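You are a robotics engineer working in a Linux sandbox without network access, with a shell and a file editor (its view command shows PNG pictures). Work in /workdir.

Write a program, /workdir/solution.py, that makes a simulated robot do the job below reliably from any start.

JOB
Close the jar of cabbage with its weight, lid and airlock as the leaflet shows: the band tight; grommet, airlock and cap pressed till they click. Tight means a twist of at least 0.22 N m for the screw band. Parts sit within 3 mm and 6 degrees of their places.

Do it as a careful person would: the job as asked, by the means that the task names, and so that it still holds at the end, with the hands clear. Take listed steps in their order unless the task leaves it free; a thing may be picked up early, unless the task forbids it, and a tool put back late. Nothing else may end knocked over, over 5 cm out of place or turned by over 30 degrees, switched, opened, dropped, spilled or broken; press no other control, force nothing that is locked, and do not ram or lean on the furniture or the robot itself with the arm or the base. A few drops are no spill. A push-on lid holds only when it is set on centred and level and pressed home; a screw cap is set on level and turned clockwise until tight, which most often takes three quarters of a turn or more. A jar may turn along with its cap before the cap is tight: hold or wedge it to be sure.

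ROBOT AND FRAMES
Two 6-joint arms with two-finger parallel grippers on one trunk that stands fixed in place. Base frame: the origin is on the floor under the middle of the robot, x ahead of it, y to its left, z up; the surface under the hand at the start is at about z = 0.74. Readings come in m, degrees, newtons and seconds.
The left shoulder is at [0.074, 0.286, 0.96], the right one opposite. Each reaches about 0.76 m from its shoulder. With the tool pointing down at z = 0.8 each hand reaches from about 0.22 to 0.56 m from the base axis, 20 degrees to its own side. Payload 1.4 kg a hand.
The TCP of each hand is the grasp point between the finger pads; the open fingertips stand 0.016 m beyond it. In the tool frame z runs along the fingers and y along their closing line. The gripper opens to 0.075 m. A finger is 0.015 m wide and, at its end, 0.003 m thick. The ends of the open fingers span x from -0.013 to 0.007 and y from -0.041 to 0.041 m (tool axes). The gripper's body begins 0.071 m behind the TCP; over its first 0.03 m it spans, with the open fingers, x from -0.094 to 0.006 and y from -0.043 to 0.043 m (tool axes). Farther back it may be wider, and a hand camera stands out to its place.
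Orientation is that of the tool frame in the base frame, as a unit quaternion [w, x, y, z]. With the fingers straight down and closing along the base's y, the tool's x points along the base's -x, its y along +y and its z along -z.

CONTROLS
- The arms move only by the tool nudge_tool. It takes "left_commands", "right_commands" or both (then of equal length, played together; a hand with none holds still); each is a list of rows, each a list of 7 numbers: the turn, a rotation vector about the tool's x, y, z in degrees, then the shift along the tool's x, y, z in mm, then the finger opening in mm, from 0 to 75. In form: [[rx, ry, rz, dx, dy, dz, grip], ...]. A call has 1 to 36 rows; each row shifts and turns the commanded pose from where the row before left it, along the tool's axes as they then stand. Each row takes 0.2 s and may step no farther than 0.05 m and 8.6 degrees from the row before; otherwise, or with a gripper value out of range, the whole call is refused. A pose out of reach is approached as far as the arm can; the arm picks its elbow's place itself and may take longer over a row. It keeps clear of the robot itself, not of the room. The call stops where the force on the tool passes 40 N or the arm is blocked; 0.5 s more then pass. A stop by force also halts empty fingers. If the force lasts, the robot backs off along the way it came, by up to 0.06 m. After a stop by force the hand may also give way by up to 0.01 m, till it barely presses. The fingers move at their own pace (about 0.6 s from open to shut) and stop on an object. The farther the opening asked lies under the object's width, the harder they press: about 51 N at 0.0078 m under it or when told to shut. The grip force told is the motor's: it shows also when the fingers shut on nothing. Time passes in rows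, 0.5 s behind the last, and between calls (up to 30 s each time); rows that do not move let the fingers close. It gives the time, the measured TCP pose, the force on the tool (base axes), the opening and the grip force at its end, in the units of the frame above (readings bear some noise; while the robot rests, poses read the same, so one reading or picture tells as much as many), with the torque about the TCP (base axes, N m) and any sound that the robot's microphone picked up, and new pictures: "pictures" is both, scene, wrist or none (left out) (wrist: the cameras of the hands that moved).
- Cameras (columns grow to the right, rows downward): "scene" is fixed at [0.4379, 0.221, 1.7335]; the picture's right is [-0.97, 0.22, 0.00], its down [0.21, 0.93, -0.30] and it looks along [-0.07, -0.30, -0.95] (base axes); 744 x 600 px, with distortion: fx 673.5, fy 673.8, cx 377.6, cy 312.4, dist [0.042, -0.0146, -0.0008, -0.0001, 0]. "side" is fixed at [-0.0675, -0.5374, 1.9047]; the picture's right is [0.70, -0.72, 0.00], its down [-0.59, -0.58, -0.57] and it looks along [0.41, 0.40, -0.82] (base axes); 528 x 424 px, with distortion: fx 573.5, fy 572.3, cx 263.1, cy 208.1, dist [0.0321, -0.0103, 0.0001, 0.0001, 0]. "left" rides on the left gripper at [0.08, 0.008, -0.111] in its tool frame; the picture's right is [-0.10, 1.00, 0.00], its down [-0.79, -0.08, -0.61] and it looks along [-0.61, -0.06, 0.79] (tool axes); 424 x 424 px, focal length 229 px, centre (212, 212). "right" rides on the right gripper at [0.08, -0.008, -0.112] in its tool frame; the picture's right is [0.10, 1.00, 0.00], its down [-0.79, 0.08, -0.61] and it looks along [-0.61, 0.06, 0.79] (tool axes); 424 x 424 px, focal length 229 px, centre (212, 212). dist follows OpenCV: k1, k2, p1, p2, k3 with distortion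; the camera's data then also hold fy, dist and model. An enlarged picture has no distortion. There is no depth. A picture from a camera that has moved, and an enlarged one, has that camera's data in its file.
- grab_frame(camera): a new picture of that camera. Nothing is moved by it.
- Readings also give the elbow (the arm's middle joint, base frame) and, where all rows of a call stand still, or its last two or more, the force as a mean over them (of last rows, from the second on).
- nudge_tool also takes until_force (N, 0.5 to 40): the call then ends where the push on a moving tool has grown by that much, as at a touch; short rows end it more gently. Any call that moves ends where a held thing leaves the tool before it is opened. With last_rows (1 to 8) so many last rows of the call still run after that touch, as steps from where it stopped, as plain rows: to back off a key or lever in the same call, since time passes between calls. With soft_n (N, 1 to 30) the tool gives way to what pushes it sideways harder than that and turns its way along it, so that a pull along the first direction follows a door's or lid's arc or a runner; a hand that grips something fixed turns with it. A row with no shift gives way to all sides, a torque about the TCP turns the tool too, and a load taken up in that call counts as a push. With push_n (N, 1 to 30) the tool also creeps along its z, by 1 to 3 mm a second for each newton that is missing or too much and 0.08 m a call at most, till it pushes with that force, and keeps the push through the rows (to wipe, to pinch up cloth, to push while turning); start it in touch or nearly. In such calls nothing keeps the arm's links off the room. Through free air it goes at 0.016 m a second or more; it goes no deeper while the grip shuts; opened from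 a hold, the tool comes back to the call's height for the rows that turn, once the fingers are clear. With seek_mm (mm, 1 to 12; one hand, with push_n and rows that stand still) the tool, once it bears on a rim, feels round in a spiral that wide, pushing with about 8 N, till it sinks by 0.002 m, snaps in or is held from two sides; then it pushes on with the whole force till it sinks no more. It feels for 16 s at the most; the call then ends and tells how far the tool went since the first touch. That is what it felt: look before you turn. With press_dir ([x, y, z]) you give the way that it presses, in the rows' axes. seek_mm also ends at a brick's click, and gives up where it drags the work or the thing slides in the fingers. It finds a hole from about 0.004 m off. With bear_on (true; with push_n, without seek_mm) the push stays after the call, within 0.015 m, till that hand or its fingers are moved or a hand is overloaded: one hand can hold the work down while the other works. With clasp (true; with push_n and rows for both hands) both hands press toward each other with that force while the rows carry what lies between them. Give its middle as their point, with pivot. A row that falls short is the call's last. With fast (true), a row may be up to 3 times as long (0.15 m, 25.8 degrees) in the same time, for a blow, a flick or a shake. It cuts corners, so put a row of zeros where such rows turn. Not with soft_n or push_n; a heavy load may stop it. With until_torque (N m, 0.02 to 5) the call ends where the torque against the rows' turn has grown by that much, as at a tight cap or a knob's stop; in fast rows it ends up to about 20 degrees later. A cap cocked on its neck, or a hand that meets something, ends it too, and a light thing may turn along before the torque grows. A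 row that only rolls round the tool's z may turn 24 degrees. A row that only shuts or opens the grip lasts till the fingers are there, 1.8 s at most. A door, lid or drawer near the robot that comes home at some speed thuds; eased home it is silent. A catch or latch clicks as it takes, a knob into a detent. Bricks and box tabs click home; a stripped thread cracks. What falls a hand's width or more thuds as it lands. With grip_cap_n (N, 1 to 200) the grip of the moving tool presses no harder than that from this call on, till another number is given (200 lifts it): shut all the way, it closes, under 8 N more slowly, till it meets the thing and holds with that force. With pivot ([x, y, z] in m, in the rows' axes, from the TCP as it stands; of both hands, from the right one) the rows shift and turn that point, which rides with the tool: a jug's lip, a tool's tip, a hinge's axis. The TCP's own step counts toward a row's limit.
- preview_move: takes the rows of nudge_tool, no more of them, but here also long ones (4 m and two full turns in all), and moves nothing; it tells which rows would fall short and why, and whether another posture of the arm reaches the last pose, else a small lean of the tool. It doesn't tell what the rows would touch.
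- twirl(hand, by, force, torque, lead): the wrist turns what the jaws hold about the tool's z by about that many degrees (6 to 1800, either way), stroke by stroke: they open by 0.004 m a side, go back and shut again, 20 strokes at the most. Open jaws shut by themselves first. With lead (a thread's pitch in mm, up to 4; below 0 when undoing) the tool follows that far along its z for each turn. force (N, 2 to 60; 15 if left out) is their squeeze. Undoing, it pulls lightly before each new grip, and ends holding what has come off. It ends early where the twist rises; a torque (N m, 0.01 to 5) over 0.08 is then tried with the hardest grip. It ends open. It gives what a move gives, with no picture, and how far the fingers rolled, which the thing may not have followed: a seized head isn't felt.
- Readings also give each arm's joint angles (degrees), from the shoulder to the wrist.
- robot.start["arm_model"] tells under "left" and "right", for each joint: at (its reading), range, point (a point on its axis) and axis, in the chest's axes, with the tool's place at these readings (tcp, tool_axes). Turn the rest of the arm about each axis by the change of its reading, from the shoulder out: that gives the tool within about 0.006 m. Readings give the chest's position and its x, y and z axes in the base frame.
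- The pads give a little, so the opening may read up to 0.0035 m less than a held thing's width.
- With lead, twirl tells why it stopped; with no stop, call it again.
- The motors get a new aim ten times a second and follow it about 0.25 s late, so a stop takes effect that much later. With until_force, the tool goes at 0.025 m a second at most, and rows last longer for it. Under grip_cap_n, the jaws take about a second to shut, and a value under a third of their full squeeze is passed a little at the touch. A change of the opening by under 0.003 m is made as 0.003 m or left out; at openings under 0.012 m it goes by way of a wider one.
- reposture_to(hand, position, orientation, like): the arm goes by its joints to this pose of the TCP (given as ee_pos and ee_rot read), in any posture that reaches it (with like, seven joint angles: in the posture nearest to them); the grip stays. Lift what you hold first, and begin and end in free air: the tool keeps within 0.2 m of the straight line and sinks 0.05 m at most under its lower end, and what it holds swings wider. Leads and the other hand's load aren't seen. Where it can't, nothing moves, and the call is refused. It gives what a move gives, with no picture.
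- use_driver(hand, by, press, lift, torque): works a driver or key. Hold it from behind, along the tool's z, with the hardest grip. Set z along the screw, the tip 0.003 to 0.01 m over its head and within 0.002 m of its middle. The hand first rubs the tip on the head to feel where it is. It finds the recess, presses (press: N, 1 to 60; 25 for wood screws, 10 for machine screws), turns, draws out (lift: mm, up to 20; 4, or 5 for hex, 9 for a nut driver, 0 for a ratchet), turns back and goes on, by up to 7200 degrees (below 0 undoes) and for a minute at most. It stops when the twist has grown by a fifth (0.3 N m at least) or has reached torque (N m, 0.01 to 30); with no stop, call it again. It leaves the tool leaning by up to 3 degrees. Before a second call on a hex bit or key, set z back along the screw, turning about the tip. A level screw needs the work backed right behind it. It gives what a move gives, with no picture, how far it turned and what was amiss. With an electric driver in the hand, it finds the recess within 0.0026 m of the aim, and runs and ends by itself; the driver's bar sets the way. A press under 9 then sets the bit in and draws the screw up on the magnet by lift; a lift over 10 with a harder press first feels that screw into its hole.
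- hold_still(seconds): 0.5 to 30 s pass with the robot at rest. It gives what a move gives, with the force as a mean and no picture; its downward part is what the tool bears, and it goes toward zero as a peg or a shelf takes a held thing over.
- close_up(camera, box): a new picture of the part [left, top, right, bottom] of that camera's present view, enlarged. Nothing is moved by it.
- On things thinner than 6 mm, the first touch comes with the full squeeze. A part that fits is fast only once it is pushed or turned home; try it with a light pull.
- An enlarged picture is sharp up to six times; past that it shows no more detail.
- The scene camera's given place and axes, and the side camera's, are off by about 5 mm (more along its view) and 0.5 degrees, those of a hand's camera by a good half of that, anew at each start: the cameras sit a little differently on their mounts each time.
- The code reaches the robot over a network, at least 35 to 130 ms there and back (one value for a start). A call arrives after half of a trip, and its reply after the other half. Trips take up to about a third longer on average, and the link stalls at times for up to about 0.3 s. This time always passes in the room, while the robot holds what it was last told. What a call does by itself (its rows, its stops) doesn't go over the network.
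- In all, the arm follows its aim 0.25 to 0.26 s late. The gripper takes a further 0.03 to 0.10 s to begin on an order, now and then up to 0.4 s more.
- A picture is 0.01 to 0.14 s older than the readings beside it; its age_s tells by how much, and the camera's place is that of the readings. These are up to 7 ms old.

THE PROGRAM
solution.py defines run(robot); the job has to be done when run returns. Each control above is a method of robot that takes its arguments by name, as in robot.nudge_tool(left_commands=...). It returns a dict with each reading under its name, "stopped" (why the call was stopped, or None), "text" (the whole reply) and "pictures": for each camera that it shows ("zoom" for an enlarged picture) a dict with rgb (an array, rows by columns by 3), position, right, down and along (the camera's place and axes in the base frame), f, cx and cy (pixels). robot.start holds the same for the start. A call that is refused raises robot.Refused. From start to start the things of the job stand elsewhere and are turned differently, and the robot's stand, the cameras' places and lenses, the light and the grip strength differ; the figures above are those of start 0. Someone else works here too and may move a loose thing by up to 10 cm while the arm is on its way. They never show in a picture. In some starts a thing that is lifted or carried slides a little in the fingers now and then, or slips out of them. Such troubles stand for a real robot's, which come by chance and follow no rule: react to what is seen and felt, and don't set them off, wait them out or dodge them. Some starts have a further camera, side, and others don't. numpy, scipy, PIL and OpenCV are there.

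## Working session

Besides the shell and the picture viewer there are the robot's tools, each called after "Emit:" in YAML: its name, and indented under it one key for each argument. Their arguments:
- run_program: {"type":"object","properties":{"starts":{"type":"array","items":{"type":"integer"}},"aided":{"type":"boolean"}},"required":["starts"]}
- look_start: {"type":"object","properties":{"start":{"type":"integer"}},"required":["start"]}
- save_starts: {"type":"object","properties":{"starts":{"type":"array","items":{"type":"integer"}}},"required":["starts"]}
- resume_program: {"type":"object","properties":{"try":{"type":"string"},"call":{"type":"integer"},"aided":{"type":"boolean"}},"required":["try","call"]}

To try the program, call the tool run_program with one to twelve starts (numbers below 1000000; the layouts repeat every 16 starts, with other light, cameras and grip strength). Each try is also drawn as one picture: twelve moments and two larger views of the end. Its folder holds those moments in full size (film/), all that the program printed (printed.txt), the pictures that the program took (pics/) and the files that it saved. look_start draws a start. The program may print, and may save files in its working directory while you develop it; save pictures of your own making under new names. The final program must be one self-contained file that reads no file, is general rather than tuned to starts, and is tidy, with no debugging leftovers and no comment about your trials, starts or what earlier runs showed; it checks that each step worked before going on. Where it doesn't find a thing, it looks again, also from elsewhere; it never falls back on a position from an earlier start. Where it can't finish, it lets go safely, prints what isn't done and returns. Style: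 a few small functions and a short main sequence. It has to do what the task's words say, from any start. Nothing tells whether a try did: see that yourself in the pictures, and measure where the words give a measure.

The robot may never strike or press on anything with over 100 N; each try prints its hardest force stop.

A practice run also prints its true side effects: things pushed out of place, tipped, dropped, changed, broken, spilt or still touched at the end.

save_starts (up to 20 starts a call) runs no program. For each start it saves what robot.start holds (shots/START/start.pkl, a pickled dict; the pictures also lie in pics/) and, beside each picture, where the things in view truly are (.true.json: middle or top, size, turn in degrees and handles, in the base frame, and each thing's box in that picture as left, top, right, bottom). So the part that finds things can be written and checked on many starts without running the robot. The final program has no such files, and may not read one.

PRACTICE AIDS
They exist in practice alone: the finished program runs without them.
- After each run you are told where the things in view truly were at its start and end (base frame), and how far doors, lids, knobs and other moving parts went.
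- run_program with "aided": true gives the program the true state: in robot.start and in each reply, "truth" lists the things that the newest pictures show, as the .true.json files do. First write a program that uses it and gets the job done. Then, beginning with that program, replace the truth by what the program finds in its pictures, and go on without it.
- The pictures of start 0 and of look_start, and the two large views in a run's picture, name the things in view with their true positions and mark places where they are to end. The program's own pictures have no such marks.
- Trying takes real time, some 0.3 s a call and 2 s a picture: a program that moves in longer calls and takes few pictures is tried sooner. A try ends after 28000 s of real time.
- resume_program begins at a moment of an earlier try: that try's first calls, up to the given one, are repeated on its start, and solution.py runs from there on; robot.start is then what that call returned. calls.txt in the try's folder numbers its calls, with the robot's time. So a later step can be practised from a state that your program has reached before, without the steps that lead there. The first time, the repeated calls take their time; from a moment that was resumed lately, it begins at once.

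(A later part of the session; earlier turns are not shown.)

```bash
cd /workdir; cat src/f_arm.py; sed -n 1,179p src/c_view.py
```

```text
# ---------------------------------------------------------------- moving an arm

Load = namedtuple('Load', 'name pose width opening')  # a held part, its pose in the tool frame, and its grasp
FINGERTIPS = np.array([6, 0, 16]) * MM  # between the fingers' foremost corners
LINK = 0.05  # the radius of the balls that enclose an arm's links


def hand_balls(opening):
    """Balls (x, y, z, radius) in the tool frame that enclose the gripper and its camera, with a margin."""
    balls = []
    for z in (16, 12, 8, 3, -3, -10, -19, -30, -42, -56):
        back, thick = Fingers.section(z)
        balls += [(x, s * (opening / 2 / MM + y), z, (16 - z) / 16) for s in (1, -1) for y in (0, thick)
                  for x in np.linspace(back, 6, 3 + int(-back / 14))]
    balls += [(x, y, -86, 22) for x in (-82, -57, -32, -7) for y in (-32, 0, 32)]
    balls += [(-44, 0, -120, 42), (-44, 0, -160, 42), (20, 0, -128, 16), (55, 0, -125, 16), (92, 0, -122, 26)]
    return np.array(balls) * MM


class Arm(Camera):
    """One arm with its camera: where it is told to be, where it truly is, and what it holds."""

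    def __init__(self, robot, side):
        super().__init__(robot, side)
        self.side, self.other, self.clicks, self.mishaps = side, None, 0, []
        self.note(robot.start)
        self.aim, self.meant, self.grip, self.load = self.joints, self.joints, self.width, None
        self.offsets, self.lead, self.sightings = np.zeros(6), np.zeros(6), []
        self.mount = self.told_mount = np.linalg.inv(fk(side, self.joints)) @ self.told

    def note(self, reply):
        self.reply, self.width = reply, reply[self.side + '_width']
        self.joints = ik(self.side, read_pose(reply, self.side))
        heard = reply.get('heard') or ''
        self.clicks += heard.count('snap') + heard.count('click') - heard.count('pop')

    @property
    def gripping(self):
        return self.reply[self.side + '_grip_force'] > 3 and self.width > MM

    def pose(self, q=None):
        """The true pose of the tool when the joints read q."""
        return shifted(fk(self.side, (self.joints if q is None else q) + self.offsets), self.shift)

    @property
    def goal(self):
        """Where the command means the tool to be."""
        return self.pose(self.meant)

    @property
    def tip(self):
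        """The middle of the held part, or else the fingertips."""
        return carry(self.pose(), self.load.pose[:3, 3] if self.load else FINGERTIPS)

    def solve(self, T):
        return ik(self.side, shifted(T, -self.shift)) - self.offsets

    @property
    def limits(self):
        """The least and the greatest readings at which the joints are within their range, as read and in truth."""
        return LIMITS[:, 0] - np.minimum(self.offsets, 0), LIMITS[:, 1] - np.maximum(self.offsets, 0)

    def leeway(self, q):
        """How far the joints are from their limits and the elbow from being stretched."""
        low, high = self.limits
        return np.minimum(np.minimum(q - low, high - q).min(-1), 0.6 * (q[..., 2] - 32 * RAD))

    def strength(self, q, point):
        """The greatest downward force at a point that the joints keep up without counting as blocked."""
        levers = [np.cross(F[..., :3, :3] @ axis, point - self.shift - F[..., :3, 3])[..., 2]
                  for F, axis in zip(chain(self.side, q + self.offsets), AXES)]
        leads = -np.stack(levers, -1) / STIFFNESS
        spare = np.where(leads > 0, LIMITS[:, 1] - q, q - LIMITS[:, 0])
        return (np.minimum(spare, 0.185) / (np.abs(leads) + 1e-9)).min(-1)

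    def misgiving(self, q):
        """How near postures are to those in which a step has just gone wrong."""
        return sum(np.exp(-norm(q - posture) ** 2 / 0.4) for posture in self.mishaps)

    def links(self, q):
        """Centres of balls that enclose the forearm and the wrist's motors."""
        elbow, wrist, knuckle = chain(self.side, q + self.offsets)[2:5]
        forearm = elbow[..., None, :3, 3] + np.linspace(0, 1, 5)[:, None] * (wrist - elbow)[..., None, :3, 3]
        return np.concatenate([forearm, carry(knuckle, np.outer([0, 0.06], UP))], -2) + self.shift

    def elbow_room(self, room, q):
        return room.gap(self.links(q)).min(-1) - LINK

    def balls(self, q):
        """Centres and radii of balls that enclose the arm, the hand and its load."""
        hand, load, links = hand_balls(self.grip), self.load, self.links(q)
        if load:
            hand = np.r_[hand, np.pad(carry(load.pose, SHAPES[load.name].hull[::2]), ((0, 0), (0, 1)))]
        return np.concatenate([carry(self.pose(q), hand[:, :3]), links], -2), np.r_[hand[:, 3], [LINK] * links.shape[-2]]

    def clearance(self, room, q):
        """The least gap between the arm in the postures q and all around it."""
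        centres, radii = self.balls(q)
        theirs, their_radii = self.other.balls(self.other.joints)
        distance, nearest = cKDTree(theirs).query(centres, distance_upper_bound=0.17)
        return (np.minimum(room.gap(centres), distance - np.r_[their_radii, 0][nearest] - 0.025) - radii).min(-1)

    def play(self, path, pace=30 * MM, **options):
        """Runs the command through these postures, pace a row at most. Tells whether it got to the end."""
        aims = [self.aim]
        for q in path:
            poses = fk(self.side, np.linspace(aims[-1], q, 9))
            step = 8 * np.abs([difference(A, B) for A, B in zip(poses, poses[1:])]).max(0)
            aims += list(np.linspace(aims[-1], q, 2 + int(max(norm(step[:3]) / pace, norm(step[3:]) / min(0.12, 6 * pace))))[1:])
        poses = fk(self.side, np.array(aims))
        steps = np.linalg.inv(poses[:-1]) @ poses[1:]
        rows = np.c_[rotvec(steps[:, :3, :3]) / RAD, steps[:, :3, 3] / MM, np.full(len(steps), np.clip(self.grip / MM, 0, 75))]
        for first in range(0, len(rows), 36):
            self.note(self.robot.nudge_tool(**{self.side + '_commands': rows[first:first + 36].tolist()}, **options))
            if self.reply['stopped'] or any(words in self.reply['text'] for words in ('now the measured one', 'out of reach')):
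                self.mishaps.append(aims[-1])
                self.aim, self.meant, self.lead = self.joints, self.joints, np.zeros(6)
                return False
        self.aim, self.meant = aims[-1], aims[-1] - self.lead
        return True

    def move(self, path, pace=30 * MM, **options):
        if not self.play(path, pace, **options):
            raise Failed(f'the {self.side} arm was stopped: {self.reply["stopped"] or "out of reach"}')

    def glide(self, T, pace=8 * MM):
        """Moves the tool straight to T."""
        path = self.solve(between(self.goal, T, np.linspace(0, 1, 2 + int(norm(difference(T, self.goal)[:3]) / pace))[1:]))
        if norm(difference(T, self.pose(np.clip(path[-1], *self.limits)))[:3]) > 3 * MM:
            raise Failed(f'the {self.side} arm does not reach')
        self.move(np.clip(np.clip(path, *self.limits) + self.lead, *(LIMITS + [RAD, -RAD]).T), 1.5 * pace)

    def settle(self, T, tolerance=0.8 * MM, tries=10, push=np.inf):
        """Brings the tool to T against the joints' friction and sag, unless something pushes it up this hard."""
        self.glide(T)
        for _ in range(tries):
            error = difference(T, self.pose())
            if norm(error * [1, 1, 0.7, 0.03, 0.03, 0.03]) < tolerance or self.reply[self.side + '_force'][2] > push:
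                break
            self.correct(error)
            self.glide(T)

    def correct(self, error):
        """Lets the command lead the goal by this much more, sparing the shoulder, which sticks the most."""
        J, weights = jacobian(self.side, self.joints), np.repeat([1, 0.01], 3)
        step = np.linalg.solve(J.T * weights @ J + np.diag([0, 0.01, 0, 0, 0, 0]) + 1e-5 * np.eye(6), J.T * weights @ error)
        self.lead = np.clip(self.lead + step, -3 * RAD, 3 * RAD)

    def bear(self, poses, force, point, ahead=0.0):
        """Runs the tool through poses, but at its present height less ahead, pressing down at a point by its joints' springs."""
        path = []
        for T in poses:
            T = shifted(T, UP * ((self.pose() - T)[2, 3] - ahead))
            q, wrench = self.solve(T), -force * np.r_[UP, np.cross(point - T[:3, 3], UP)]
            path.append(q + self.lead + jacobian(self.side, q + self.offsets).T @ wrench / STIFFNESS)
        return self.play(path, 12 * MM)

    def relax(self):
        self.play([self.joints + self.lead], 10 * MM)

    def set_grip(self, opening, force=None):
        self.grip = opening
        self.play([self.aim], **({'grip_cap_n': force} if force else {}))

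    def detours(self, q, toward):
        """The posture q, postures above it, behind it and beside it toward another, and a tucked one."""
        T = self.pose(q)
        directions = np.array([UP, -T[:3, 2], unit((self.pose(toward) - T)[:3, 3] * [1, 1, 0])])
        shifts = [(50, 0, 0), (110, 0, 0), (0, 60, 0), (70, 60, 0), (180, 40, 0), (250, 100, 0), (20, 0, 85)]
        ways = self.solve(shifted(T, shifts @ directions * MM))
        return [q, *ways[self.leeway(ways) > 2 * RAD], np.r_[q[0], np.radians([-15, 85, 70, 0, 0])]]

    def route(self, room, goal):
        """The shortest way to a posture that keeps well clear of everything, or None."""
        stops = [self.detours(self.joints, goal), self.detours(goal, self.joints)]
        ends = np.array([self.joints, goal])
        tight = self.clearance(room, ends)

        @cache
        def berth(a, b):
            """The widest berth that a leg keeps, allowing for its ends being near to things."""
            postures = np.linspace(a, b, 2 + int(np.abs(np.subtract(a, b)).max() / (2 * RAD)))
            gaps, away = self.clearance(room, postures), norm(self.pose(postures)[:, None, :3, 3] - self.pose(ends)[:, :3, 3])
            return np.maximum(gaps, ((gaps[:, None] - tight + 0.15 * abs(tight) + MM) / (7 * away + 1e-6)).max(1)).min()

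        ways = sorted(([ends[0], a, b, goal] for a, b in product(*stops)),
                      key=lambda way: norm(np.diff(way, axis=0) * [2, 2, 2, 1, 1, 0.5]).sum())
        for wanted, way in product((0.035, 0.015, 0.005), ways):
            if all(berth(tuple(a), tuple(b)) > wanted for a, b in zip(way, way[1:])):
                return way[1:]

    def back_off(self, room):
        """Gets out of a tight place by small steps, each to where the arm has the most room."""
        path, steps = [self.joints], 1.5 * RAD * np.array(list(product((0, -1, 1), repeat=6)))
        while len(path) < 20 and self.clearance(room, path[-1]) < 0.035:
            postures = np.clip(path[-1] + steps, *self.limits)
            path.append(postures[self.clearance(room, postures).argmax()])
        self.move(path[1:], 10 * MM)

    def travel(self, room, *goals):
        """Goes to the first of these postures to which there is a clear way."""
        for _ in range(2):
            way = next(filter(None, (self.route(room, goal) for goal in goals)), None)
            if way is not None:
                break
            self.back_off(room)
        else:
            raise Failed(f'the {self.side} arm has no clear way')
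        self.lead = np.zeros(6)
        self.move(np.repeat(way, 2, 0)[:-1])
        if np.abs(self.joints - self.aim).max() > 2 * RAD:
            self.aim = self.joints
            self.move(way[-1:])

    def park(self, room):
        """Gets out of the way and out of the cameras' sight; a load stays over the table."""
        rest = np.radians([25, 5, 95, 70, 0, 0] if self.load else [80, -15, 95, 70, 0, 0]) * [SIDES[self.side], 1, 1, 1, 1, 1]
        if np.abs(self.joints - rest).max() > 3 * RAD:
            self.travel(room, rest)

    def vantages(self, room, point, dips, distances):
        """Postures from which the hand's camera sees a point, and its lines of sight."""
        az, dip, distance = (v.ravel() for v in np.meshgrid(np.arange(-120, 121, 10) * RAD, np.radians(dips), distances))
        sights = heading(az) * np.cos(dip)[:, None] - UP * np.sin(dip)[:, None]
        R = leaning(az, 68 * RAD - dip)
        q = self.solve(frame(R, point - distance[:, None] * sights - R @ self.mount[:3, 3]))
        good = np.flatnonzero(self.leeway(q) > 5 * RAD)
        good = good[self.clearance(room, q[good]) > 0.02] if len(good) else good
        return q[good], sights[good]

    def place(self, told=None):
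        if told is not None:
            self.joints = ik(self.side, told @ np.linalg.inv(self.told_mount))
        return self.pose() @ self.mount

    def screens(self):
        return [(Fingers(arm.width), arm.pose()) for arm in (self, self.other)]

    def find_fingers(self):
        """Corrects the camera's place on the hand by the outline of the fingers."""
        self.set_grip(0.04)
        view = self.look(self.pose()[:3, 3], 0.04)
        T, fingers, view.screens = self.pose(), Fingers(self.width), []
        tried = sweep(view, fingers, [shifted(T, view.R[:, 2] * d * MM) for d in (-6, -3, 0, 3, 6)], 0.01)
        match = max((fit([view], fingers, S, belief(0.005, 1e-4)) for S in tried), key=lambda m: m.evidence)
        if match.share > 0.4:
            self.mount = shifted(self.mount, (T - match.pose)[:3, 3] @ T[:3, :3])

    def find_itself(self, room):
        """Corrects the arm's pose by the boards that its camera sees from near by."""
        if self.sightings:
            self.calibrate()
        view, count = self.look().favour(COLOURS[BOARDS[0]]), len(self.sightings)
        view.screens += [(SHAPES[name], T) for name, T in room.items() if name in PARTS + ['jar']]
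        doubt = 0.07 if not count else 0.03 if count < 3 else 0.01
        for name, T in room.ground().items():
            board, sight = SHAPES[name], T[:3, 3] - view.eye
            if norm(sight) < 0.5 and unit(sight)[2] < -0.4 and view.outline(board, T)[-1] > 0.45:
                turns = [turned(T, UP * a * doubt, T[:3, 3]) for a in np.linspace(-2, 2, 9)]
                tried = sweep(view, board, [shifted(S, view.R[:, 2] * d * doubt) for S in turns for d in (-0.3, 0, 0.3)], doubt)
                prior = belief(0.4 * doubt, 1.5 * doubt, 1.5 * doubt)
                match = max((fit([view], board, S, prior, slack=4 * MM) for S in tried[:3]), key=lambda m: m.evidence)
                match = fit([view], board, match.pose, prior)
                if match.share > 0.7:
                    self.sightings.append((self.joints, np.linalg.inv(self.pose()) @ match.pose, T))
        if len(self.sightings) > count:
            self.calibrate()
            view.camera = self.place()
            self.gains = self.gains * balance(view, room)

    def calibrate(self):
        """Fits joint offsets and a shift to the sightings, those from postures like the present one counting most."""
        q, seen, true = map(np.array, zip(*self.sightings))
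        spread = np.outer(0.4 + norm(q - self.joints), [2 * MM, 2 * MM, 1.2 * MM, 0.004, 0.004, 0.008])

        def misfit(x):
            T = shifted(fk(self.side, q + x[:6]), x[6:]) @ seen
            errors = np.c_[(T - true)[:, :3, 3], rotvec(T[:, :3, :3] @ np.swapaxes(true[:, :3, :3], 1, 2))]
            return np.r_[(errors / spread).ravel(), x / np.r_[np.radians([1.5, 1.5, 1.5, 5, 5, 5]), [0.02] * 3]]

        x = least_squares(misfit, np.r_[self.offsets, self.shift], loss='soft_l1').x
        self.offsets, self.shift = x[:6], x[6:]


# ---------------------------------------------------------------- fitting shapes to pictures

def likeness(rgb, colours, tolerance):
    """How near each pixel is to a range of colours, 0 to 1."""
    def features(c):
        return np.log(np.float32(c) + 8) @ np.float32([[1, 0, 0], [-1, -1, 0.15], [0, 1, 0]])
    pixels, ends, least = features(rgb), features(colours), np.inf
    for a, b in zip(ends[:-1], ends[1:]):
        nearest = a + np.clip((pixels - a) @ (b - a) / np.sum((b - a) ** 2), 0, 1)[..., None] * (b - a)
        least = np.minimum(least, norm(pixels - nearest) / (tolerance * (1 + 2.5 * norm(nearest[..., :2]))))
    return np.exp(-0.5 * least ** 2)


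class View:
    """A picture without distortion, the camera's place, and the things that may hide others in it."""

    def __init__(self, picture, gains=1.0):
        self.R = rot(rotvec(np.c_[picture['right'], picture['down'], picture['along']]))
        self.eye, self.screens = np.array(picture['position']), []
        self.f, self.centre = picture['f'], np.array([picture['cx'], picture['cy']]) - 0.5
        self.rgb = cv2.GaussianBlur(picture['rgb'].astype(np.float32), (0, 0), 1.0) * np.float32(gains)
        self.extent, self.tint, self.maps = np.array(self.rgb.shape[1::-1]), np.ones_like(self.rgb[..., 0]), {}

    @property
    def camera(self):
        return frame(self.R, self.eye)

    @camera.setter
    def camera(self, T):
        self.R, self.eye = T[:3, :3], T[:3, 3]

    def favour(self, colours):
        """From now on edges count less where none of these colours is near."""
        self.maps, self.tint = {}, 0.4 + 0.6 * cv2.dilate(np.float32(likeness(self.rgb, colours, 0.07)), np.ones((9, 9)))
        return self

    def showing(self, seen, T):
        """A copy whose camera is moved so that what it shows at the pose seen lies at T."""
        view = copy(self)
        view.eye = self.eye + (T - seen)[:3, 3]
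        view.screens = [(screen, shifted(S, (T - seen)[:3, 3])) for screen, S in self.screens]
        return view

    def pixel(self, X):
        d = (X - self.eye) @ self.R
        return self.centre + self.f * d[..., :2] / np.maximum(d[..., 2:], 1e-3)

    def scale(self, X):
        return self.f / np.maximum((X - self.eye) @ self.R[:, 2], 1e-3)

    def ray(self, u):
        u = (u - self.centre) / self.f
        return np.concatenate([u, np.ones_like(u[..., :1])], -1) @ self.R.T

    def at_height(self, u, z):
        ray = self.ray(u)
        return self.eye + ray * (z - self.eye[2]) / np.minimum(ray[..., 2:], -1e-3)

    def box(self, centre, radius):
        """The part of the picture that shows a ball, or None."""
        u, r = self.pixel(centre), radius * self.scale(centre) / (unit(centre - self.eye) @ self.R[:, 2])
        low, high = np.maximum(u - r, 0), np.minimum(u + r, self.extent)
        return [int(v) for v in (*low, *high)] if (high - low).min() > max(0.7 * r, 8) else None

    def outline(self, shape, T, screened=True):
        """A shape's edge points, their pixels, normals and weights, and the share that is in sight."""
        X, tangents, weights = shape.edges(carry(np.linalg.inv(T), self.eye))
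        X, tangents = carry(T, X), tangents @ T[:3, :3].T
        u = self.pixel(X)
        normals = unit(self.pixel(X + 1e-4 * tangents) - u)[:, ::-1] * [-1, 1]
        seen = (np.abs(u - self.extent / 2) < self.extent / 2 - 4).all(1) | (not screened)
        seen &= ~hidden(X, self.eye, self.screens if screened else ())
        return X[seen], u[seen], normals[seen], weights[seen], weights[seen].sum() / weights.sum()

    def crossings(self, u, normals, reach):
        """The four clearest edges along each normal: their offsets and strengths."""
        steps = np.arange(-reach, reach + 1)
        line = np.float32(u[:, None] + np.arange(-reach - 5, reach + 6)[:, None] * normals[:, None])
        across = np.float32(normals[:, None, ::-1] * [-2.5, 2.5])
        profile = sum(cv2.remap(self.rgb, line + k * across, None, cv2.INTER_LINEAR, borderMode=cv2.BORDER_REPLICATE)
                      for k in (-1, 0, 1)) / 3
        slope = norm(profile[:, 2:] - profile[:, :-2]) / 2
        before, here, after = slope[:, 3:-5], slope[:, 4:-4], slope[:, 5:-3]
        offsets = steps + np.clip(0.5 * (before - after) / np.minimum(before - 2 * here + after, -1e-9), -0.5, 0.5)
        relief = np.maximum(here - np.minimum(slope[:, :-8], slope[:, 8:]), 0) / (profile[:, 5:-5].mean(2) + 40)
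        strengths = (here >= before) * (here > after) * relief ** 2 / (relief ** 2 + 0.014 ** 2)
        best = np.argsort(-strengths, 1)[:, :4]
        return np.take_along_axis(offsets, best, 1), np.take_along_axis(strengths, best, 1)

    def directions(self, shrink):
        """Maps of how clearly an edge runs through each pixel, for twelve directions of its normal."""
        small = cv2.resize(np.log(self.rgb + 20), None, fx=shrink, fy=shrink, interpolation=cv2.INTER_AREA)
        gx, gy = cv2.Sobel(small, -1, 1, 0) / 8, cv2.Sobel(small, -1, 0, 1) / 8
        xx, yy, xy = (gx * gx).sum(2), (gy * gy).sum(2), (gx * gy).sum(2)
        maps = [((xx - yy) * np.cos(t) + 2 * xy * np.sin(t)) / (xx + yy + 0.035 ** 2) for t in np.arange(12) * np.pi / 6]
        return np.maximum(np.float32(maps), 0) ** 2 * cv2.resize(self.tint, xx.shape[::-1], interpolation=cv2.INTER_AREA)


def belief(shift, tilt, spin=1e-4, axis=UP):
    """The information matrix of a pose known to within these spreads (m, rad)."""
    H = np.diag(np.r_[np.ones(3) / np.square(shift), np.ones(3) / tilt ** 2])
    H[3:, 3:] += np.outer(axis, axis) * (1 / spin ** 2 - 1 / tilt ** 2)
    return H


def difference(A, B):
    return np.r_[(A - B)[:3, 3], rotvec(A[:3, :3] @ B[:3, :3].T)]


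Match = namedtuple('Match', 'pose share evidence')


def fit(views, shape, T, prior, slack=1.5 * MM):
    """Moves a shape on to the edges in the views, held toward T by the prior."""
    home = T
    for stage in (1, 0.55, 0.3, 0.15):
        terms, step = [], np.zeros(6)
        for view in views:
            X, u, normals, weights, _ = view.outline(shape, T)
            if len(X) >= 12:
                spread, d = max(stage * slack * view.scale(T[:3, 3]), 1.0), (X - view.eye) @ view.R
                offsets, strengths = view.crossings(u, normals, int(2.5 * spread) + 2)
                J = np.c_[normals, -np.sum(normals * d[:, :2], 1) / d[:, 2]] * view.f / d[:, 2:] @ view.R.T
                terms.append((np.c_[J, np.cross(X - T[:3, 3], J)] / spread, offsets / spread, strengths, weights))
        if not terms:
            break
        J, offsets, strengths, weights = map(np.concatenate, zip(*terms))
        for s in (1, 1, 0.85, 0.7, 0.7):
            match = strengths * np.exp(-0.5 * ((offsets - (J @ step)[:, None]) / s) ** 2)
            total = match.sum(1) + 1e-9
            weighted = J.T * weights * total / (total + 0.25) * np.minimum(1, 1.5 * strengths.max(1)) / (9 * s * s)
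            step = np.linalg.solve(weighted @ J + prior, weighted @ ((match * offsets).sum(1) / total) + prior @ difference(home, T))
        T = shifted(turned(T, step[3:], T[:3, 3]), step[:3])
    verdicts = np.array([judge(view, shape, T) for view in views])
    return Match(T, verdicts[:, 0].mean(), verdicts[:, 1].sum())


def judge(view, shape, T):
    """What share of a shape's edges the view shows, and by how much those outweigh the missing ones."""
    X, u, normals, weights, in_sight = view.outline(shape, T)
    if len(X) < 12:
        return 0.0, -1.0
    pitch = shape.step * view.scale(T[:3, 3])
    spread = max(0.13 * pitch, 1.0)
    offsets, strengths = view.crossings(u, normals, int(2.5 * spread) + 2)
    match = (strengths * np.exp(-0.5 * (offsets / spread) ** 2)).max(1)
    apart = u[:, None] - u
    crowd = np.exp(-0.5 * (np.sum(apart * normals, 2) / (1.5 * spread)) ** 2 - 0.5 * (norm(apart) / pitch) ** 2)
    weights = weights / crowd.sum(1)
    return match @ weights / weights.sum() * min(1, in_sight / 0.3), (match - 0.3) @ weights * shape.step / shape.size


def slide(view, shape, poses, reach, grain=0.45):
    """Slides each pose across the picture to where its edges match best; gives the scores and the poses there."""
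    scale = view.scale(poses[0][:3, 3])
    shrink = round(min(1, 1 / (grain * shape.step * scale)), 2)
    maps = view.maps[shrink] = view.maps[shrink] if shrink in view.maps else view.directions(shrink)
    r = int(reach * scale * shrink) + 1
    limit, maps = np.array(maps.shape[:0:-1]) + r, np.pad(maps, ((0, 0), (2 * r + 1,) * 2, (2 * r + 1,) * 2))
    scores, found = [], []
    for T in poses:
        _, u, normals, weights, _ = view.outline(shape, T, screened=False)
        way = np.round(np.arctan2(normals[:, 1], normals[:, 0]) * 12 / np.pi).astype(int) % 12
        u = np.clip(np.round((u + 0.5) * shrink - 0.5), -r - 1, limit).astype(int) + r + 1
        score = np.zeros((2 * r + 1, 2 * r + 1), np.float32)
        for (x, y), k, w in zip(u.tolist(), way.tolist(), weights.tolist()):
            score += w * maps[k, y:y + 2 * r + 1, x:x + 2 * r + 1]
        offset = (np.array(np.unravel_index(score.argmax(), score.shape))[::-1] - r) / shrink
        scores.append(score.max() / weights.sum())
        found.append(shifted(T, view.R[:, :2] @ offset / view.scale(T[:3, 3])))
    return np.array(scores), np.array(found)


def sweep(view, shape, poses, reach, grain=0.45):
    """The poses, slid on to the picture's edges, the best first."""
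    scores, found = slide(view, shape, poses, reach, grain)
    return found[np.argsort(-scores)]
```

```bash
cd /workdir; cat dev/wrap.py; cat dev/w2.py; ls runs/065_start173 | head -20; grep -n "measure" runs/065_start173/out.txt | head -30
```

```text
# ================================================================ dev wrapper
import os, pickle, contextlib, traceback, sys, time, zlib
np.set_printoptions(precision=2, suppress=True, linewidth=200)
TN={'fermenting jar':'jar','clay weight':'weight','sealing ring':'ring','pierced lid':'lid','screw band':'band','rubber grommet':'grommet','airlock body':'body','float bell':'bell','airlock cap':'cap','lid board':'lid board','airlock board':'airlock board','airlock leaflet':'leaflet'}
class Spy:
    def __init__(s, robot):
        s._r = robot; s.start = robot.start; s.Refused = robot.Refused; s.n = 0; s.truth = {}
        s._f = open('log.pkl', 'wb'); s._put('start', {}, robot.start)
    def _put(s, name, kw, r):
        e = dict(r)
        if e.get('pictures'): e['pictures'] = {k: dict(p, rgb=cv2.imencode('.png', p['rgb'])[1]) for k, p in e['pictures'].items()}
        pickle.dump((name, kw, e), s._f); s._f.flush()
        for t in r.get('truth') or []:
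            if t['name'] in TN: s.truth[TN[t['name']]] = t
    def __getattr__(s, name):
        def call(**kw):
            r = getattr(s._r, name)(**kw); s.n += 1; s._put(name, kw, r)
            if r.get('stopped') or r.get('heard'): print(f'  [{s.n}] STOPPED:' if r.get('stopped') else f'  [{s.n}]', r['stopped'] or '', r.get('heard') or '')
            return r
        return call
_main = run
def run(robot):
    global SPY
    with open('out.txt', 'w', buffering=1) as f, contextlib.redirect_stdout(f):
        SPY = Spy(robot); t0 = time.process_time()
        try: _main(SPY)
        except BaseException: traceback.print_exc(file=f)
        print('calls', SPY.n, 'cpu', round(time.process_time() - t0))
_vi = View.__init__
def _init(s, *a, **k): _vi(s, *a, **k); s.gains = a[1] if len(a) > 1 else 1; s.n = SPY.n if 'SPY' in globals() else 0
View.__init__ = _init
_fit = fit
def fit(views, shape, T, prior, slack=1.5 * MM, who=None):
    m = _fit(views, shape, T, prior, slack)
    if who not in ('polish', '<genexpr>', '<listcomp>', 'recognise') and 'SPY' in globals():
        nm = lambda sh: next((k for k, v in SHAPES.items() if v is sh), None) or ([(nm(a), b) for a, b in sh.members] if hasattr(sh, 'members') else 2 * getattr(sh, 'half', 0))
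        with open('fits.pkl', 'ab') as f:
            pickle.dump((who, nm(shape), [(v.n, v.camera, [(nm(a), b) for a, b in v.screens]) for v in views], T, tuple(m)), f)
    return m
def _fmt(T0,T): return difference(T,T0)/np.repeat([MM,RAD],3)
def _trace(name,after=None,before=None):
    f=globals().get(name)
    if f is None: return
    def safe(h,*a,**k):
        try: h and h(*a,**k)
        except Exception as e: print('trace error',name,repr(e))
    def g(*a,**k):
        safe(before,*a,**k)
        try: r=f(*a,**k)
        except Failed: _last['failed']=name;raise
        safe(after,r,*a,**k)
        return r
    globals()[name]=g
_last={}
_fit2=fit
def fit(views,shape,T,prior,slack=1.5*MM):
    m=_fit2(views,shape,T,prior,slack,who=sys._getframe(1).f_code.co_name);_last.update(m=m,T=T,views=views,shape=shape);return m
def P_(*a): print(f'  [{SPY.n}]',*a)
def tr_(name):
    t,j=SPY.truth.get(name),SPY.truth.get('jar')
    return '' if not t or not j else f"TRUE {np.round(np.array(t['centre'])*1000-np.array(j['centre'])*[1000,1000,0]-[0,0,740+SHAPES[name].height*500])} t{t['tilt']}"
def rel_(room,name): return np.round((room[name][:3,3]-room['jar'][:3,3]*[1,1,0])/MM-[0,0,740+SHAPES[name].height*500],1),f't{angle(room[name][:3,2],UP)/RAD:.0f}'
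def save_(cell,tag):
    pickle.dump(([{k:v for k,v in a.__dict__.items() if k not in('robot','other','wide','load')} for a in cell.arms+cell.cameras],dict(cell.room),SPY.start,SPY.n),open(f'state_{tag}.pkl','wb'))
def _rec(r,views,room,name,spot):
    b=r[0];riv=next((x for x in r if angle(x.pose[:3,2],b.pose[:3,2])>25*RAD),b)
    P_('recognise',name,len(views),f'sh {b.share:.2f} ev {b.evidence:.1f} riv {riv.evidence:.1f} t{angle(b.pose[:3,2],UP)/RAD:.0f}',b.pose[:2,3])
_trace('recognise',_rec)
_trace('install',None,lambda cell,name:(print('=====',name,SPY.n,'cpu',round(time.process_time())),save_(cell,name)))
_trace('locate',lambda r,cell,name:P_('located',name,*rel_(cell.room,name),tr_(name)))
_trace('match_jar',lambda m,cam,room,*a:P_('jar',round(m.share,2),(m.pose-room.stack()[1])[:2,3]/MM,*[SPY.truth['jar'][k] for k in('centre','yaw','tilt') if 'jar' in SPY.truth]))
_trace('plan',lambda m,arms,room,name:P_('NO PLAN') if m is None else P_('plan',m.arm.side,'lean',round(np.arctan2(-m.pick[2,0],-m.pick[2,2])/RAD),'w',m.width/MM,m.pick[:3,3]/MM,'value',round(m.value,2),None if m.place is None else (m.place[:3,3],m.place[:3,2])))
_trace('register',lambda r,arm,room,*a:P_('register',arm.side,round(judge(r,*room.stack())[0],2),((arm.shift-_last['shift'])/MM).round(1),'elbow',round(arm.joints[2]/RAD)),lambda arm,*a:_last.update(shift=arm.shift))
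_trace('measure',lambda m,views,room,name,*a:P_('  measure',name,[round(float(judge(v,SHAPES[name],m.pose)[0]),2) for v in views],'moved',_fmt(room[name],m.pose)[:5].round(1),'at',*rel_(Room(room,**{name:m.pose}),name),tr_(name)))
_trace('aim_at',lambda r,arm,room,name:P_('aim',name,round(_last['m'].share,2),*rel_(room,name),tr_(name)))
_trace('take',lambda r,room,name,move:P_('took',name,'width',round(move.arm.width/MM,1),move.arm.reply[move.arm.side+'_grip_force']))
_trace('lower',lambda r,arm,T,*a:P_('lowered, left',round(r/MM,1),_fmt(T,arm.pose()).round(1)))
_trace('inspect',lambda r,cell,name,*a:P_('INSPECT',name,np.round(off_seat(cell.room,name),1),tr_(name)))
_trace('pressing_pose',lambda r,*a:P_('pressing',r[0].side,'lean',round(angle(-r[1][:3,2],UP)/RAD),'most',round(r[2])))
_trace('longest_stroke',lambda r,*a:P_('stroke',r[0].arm.side,'lean',round(np.arctan2(-r[0].pick[2,0],-r[0].pick[2,2])/RAD),round(r[1]/RAD)))
_trace('turn_stroke',lambda r,arm,start,axis,stroke,tw:P_('turned',round(r/RAD),np.array(tw[-6:]),'off',_fmt(turned(start,-r*UP,axis),arm.pose())[:3].round(1)))
_bear=Arm.bear
def _b(s,poses,force,point,ahead=0.):
    r=_bear(s,poses,force,point,ahead)
    with open('bear.txt','a') as f: print(SPY.n,sys._getframe(1).f_code.co_name,force,r,_fmt(poses[-1],s.pose()).round(1),s.reply[s.side+'_force'],s.reply[s.side+'_ft_torque'],round(s.width/MM,1),s.reply.get('heard') or '',file=f)
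    return r
Arm.bear=_b
if os.path.exists('/workdir/dev/resume.txt'):
    _path,_part,*_parts=open('/workdir/dev/resume.txt').read().split()
    def survey(cell):
        A,R,start,n=pickle.load(open(f'/workdir/runs/{_path}/state_{_part}.pkl','rb'))
        for a,d in zip(cell.arms+cell.cameras,A): a.__dict__.update(d)
        cell.room.update(R);SPY.n=n;open('first.txt','w').write(str(n))
    def warm_up(arm,room): pass
    _ci=Cell.__init__
    def _c(s,robot): robot.start=pickle.load(open(f'/workdir/runs/{_path}/state_{_part}.pkl','rb'))[2];_ci(s,robot)
    Cell.__init__=_c
    _install=install
    def install(cell,name):
        if name in _parts if _parts else PARTS.index(name)>=PARTS.index(_part): _install(cell,name)
exec(open('/workdir/dev/lib.py').read())
def state(run,part):
    A,R,start,n=pickle.load(open(f'/workdir/runs/{run}/state_{part}.pkl','rb'))
    class Rb: Refused=KeyError
    Rb.start=start
    cell=Cell(Rb)
    for a,d in zip(cell.arms+cell.cameras,A): a.__dict__.update(d)
    cell.room.update(R)
    for a in cell.arms: a.mishaps.clear();a.joints=a.aim=a.meant=np.radians([80,-15,95,70,0,0])*[SIDES[a.side],1,1,1,1,1]
    return cell
bear.txt
calls.txt
film
film.png
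fits.pkl
log.pkl
out.txt
pics
printed.txt
solution.py
state_band.pkl
state_grommet.pkl
state_lid.pkl
state_ring.pkl
state_weight.pkl
33:  [76]   measure weight [0.73, 0.66] moved [-2.1 -0.9  1.8 -0.4  0.7] at [ -6.3   1.3 169.4] t2 TRUE [ -7.   1. 168.] t2
36:  [90]   measure weight [0.58, 0.73] moved [-0.4 -0.4  0.2 -0.2  0.3] at [  0.9  -1.1 167. ] t0 TRUE [  1.  -1. 166.] t0
39:  [93]   measure weight [0.64, 0.71] moved [ 0.1  0.  -0.   0.2 -0.2] at [  0.   -1.3 165.4] t0 TRUE [  0.  -1. 164.] t0
42:  [106]   measure weight [0.66, 0.72] moved [-0.  -0.  -0.  -0.1 -0.1] at [ -0.5  -0.8 165.3] t0 TRUE [ -1.  -1. 164.] t0
45:  [111]   measure weight [0.67, 0.73] moved [-0.   0.1  0.  -0.1  0.1] at [ -0.4   0.2 166. ] t0 TRUE [ -1.   0. 165.] t0
49:  [126]   measure weight [0.71, 0.57] moved [ 0.9  1.1  0.7 -0.   0.5] at [  0.9   1.1 138.9] t0 TRUE [  1.   1. 137.] t0
61:  [159]   measure ring [0.79, 0.71] moved [-0.8  0.5  1.8 -3.2  0.7] at [ -6.4   1.8 172.2] t4 TRUE [ -6.   2. 172.] t4
64:  [172]   measure ring [0.78, 0.79] moved [-0.2 -0.1 -0.   0.3  0. ] at [  0.7  -1.3 166.5] t1 TRUE [  1.  -1. 166.] t1
67:  [175]   measure ring [0.76, 0.8] moved [ 0.   0.  -0.   0.1  0. ] at [  0.8  -1.4 166.6] t1 TRUE [  1.  -2. 166.] t1
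70:  [178]   measure ring [0.77, 0.8] moved [ 0.  0. -0.  0.  0.] at [  0.6  -0.9 166.6] t0 TRUE [  1.  -1. 166.] t1
73:  [190]   measure ring [0.76, 0.81] moved [-0.1 -0.  -0.1  0.2  0.1] at [ -0.7   1.3 166.7] t0 TRUE [ -1.   1. 166.] t0
76:  [195]   measure ring [0.78, 0.79] moved [-0.1 -0.   0.   0.1  0.1] at [  0.7   0.2 166.9] t0 TRUE [  1.   0. 166.] t1
79:  [199]   measure ring [0.78, 0.79] moved [ 0.3  0.1 -0.1  0.   0. ] at [  0.4  -1.3 166.2] t0 TRUE [  1.  -2. 166.] t0
81:  [207] STOPPED: stopped in row 1 (right hand): the force on the tool passed its limit at 40 N (the readings are from after the stop); the commanded pose is now the measured one 
88:  [224]   measure ring [0.51, 0.55] moved [-1.5  0.3 -7.8 -2.1  1.6] at [ -1.5   0.3 149.7] t3 TRUE [77. 16. -0.] t180
172:  [463]   measure ring [0.53, 0.56] moved [-0.9  0.5 -8.7 -0.8  2.9] at [ -0.9   0.5 148.8] t3 TRUE [77. 16. -0.] t180
215:  [586]   measure ring [0.32, 0.54] moved [-1.   0.3 -7.7 -0.6  0.9] at [ -1.    0.3 149.8] t1 TRUE [77. 16. -0.] t180
344:  [932]   measure ring [0.51, 0.57] moved [ 0.2  0.4  0.1 -1.7  1.5] at [  0.2   0.4 157.6] t2 TRUE [77. 16. -0.] t180
360:  [982]   measure lid [0.51, 0.46] moved [ 0.1 -0.4 -1.3 -0.6  2.4] at [  0.5   0.2 160.2] t3 TRUE [11. 72.  2.] t168
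391:  [1115]   measure ring [0.35, 0.25] moved [-0.3 -0.4 -0.   0.1 -0.4] at [ -0.1   0.  157.5] t2 TRUE [77. 16. -0.] t180
392:  [1115]   measure lid [0.49, 0.48] moved [-0.4 -0.4 -2.2 -1.2  0.4] at [ -6.4  -0.3 184.4] t1 TRUE [ -6.  -1. 182.] t0
395:  [1125]   measure ring [0.57, 0.3] moved [-0.3  0.   0.   0.  -0.4] at [ -0.4   0.  157.6] t2 TRUE [77. 16. -0.] t180
396:  [1125]   measure lid [0.7, 0.17] moved [-0.8 -0.2  0.8  1.3 -0.4] at [  2.2  -1.4 175.4] t1 TRUE [  1.  -3. 167.] t1
399:  [1127]   measure ring [0.57, 0.29] moved [ 0.1  0.1 -0.   0.   0.1] at [ -0.3   0.1 157.5] t2 TRUE [77. 16. -0.] t180
400:  [1127]   measure lid [0.19, 0.59] moved [-0.1  0.5 -7.3  0.7 -0.5] at [  1.5  -2.3 168.8] t1 TRUE [  1.  -3. 167.] t1
406:  [1140]   measure ring [0.35, 0.29] moved [-0.  -0.  -0.   0.2  0. ] at [ -0.3   0.1 157.5] t1 TRUE [77. 16. -0.] t180
407:  [1140]   measure lid [0.68, 0.47] moved [-1.1  0.5  0.8 -0.1 -0.9] at [ -3.4   2.3 177.2] t1 TRUE [ -3.   2. 176.] t1
410:  [1149]   measure ring [0.38, 0.28] moved [ 0.2  0.   0.  -0.2 -0.3] at [ -0.1   0.1 157.5] t2 TRUE [77. 16. -0.] t180
411:  [1149]   measure lid [0.49, 0.6] moved [ 0.8  0.2 -0.3 -0.2 -1. ] at [  0.1  -0.8 170.8] t1 TRUE [  0.  -2. 169.] t1
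414:  [1157]   measure ring [0.36, 0.26] moved [ 0.  -0.3 -0.1 -0.1 -0.1] at [ -0.1  -0.1 157.4] t2 TRUE [77. 16. -0.] t180
```

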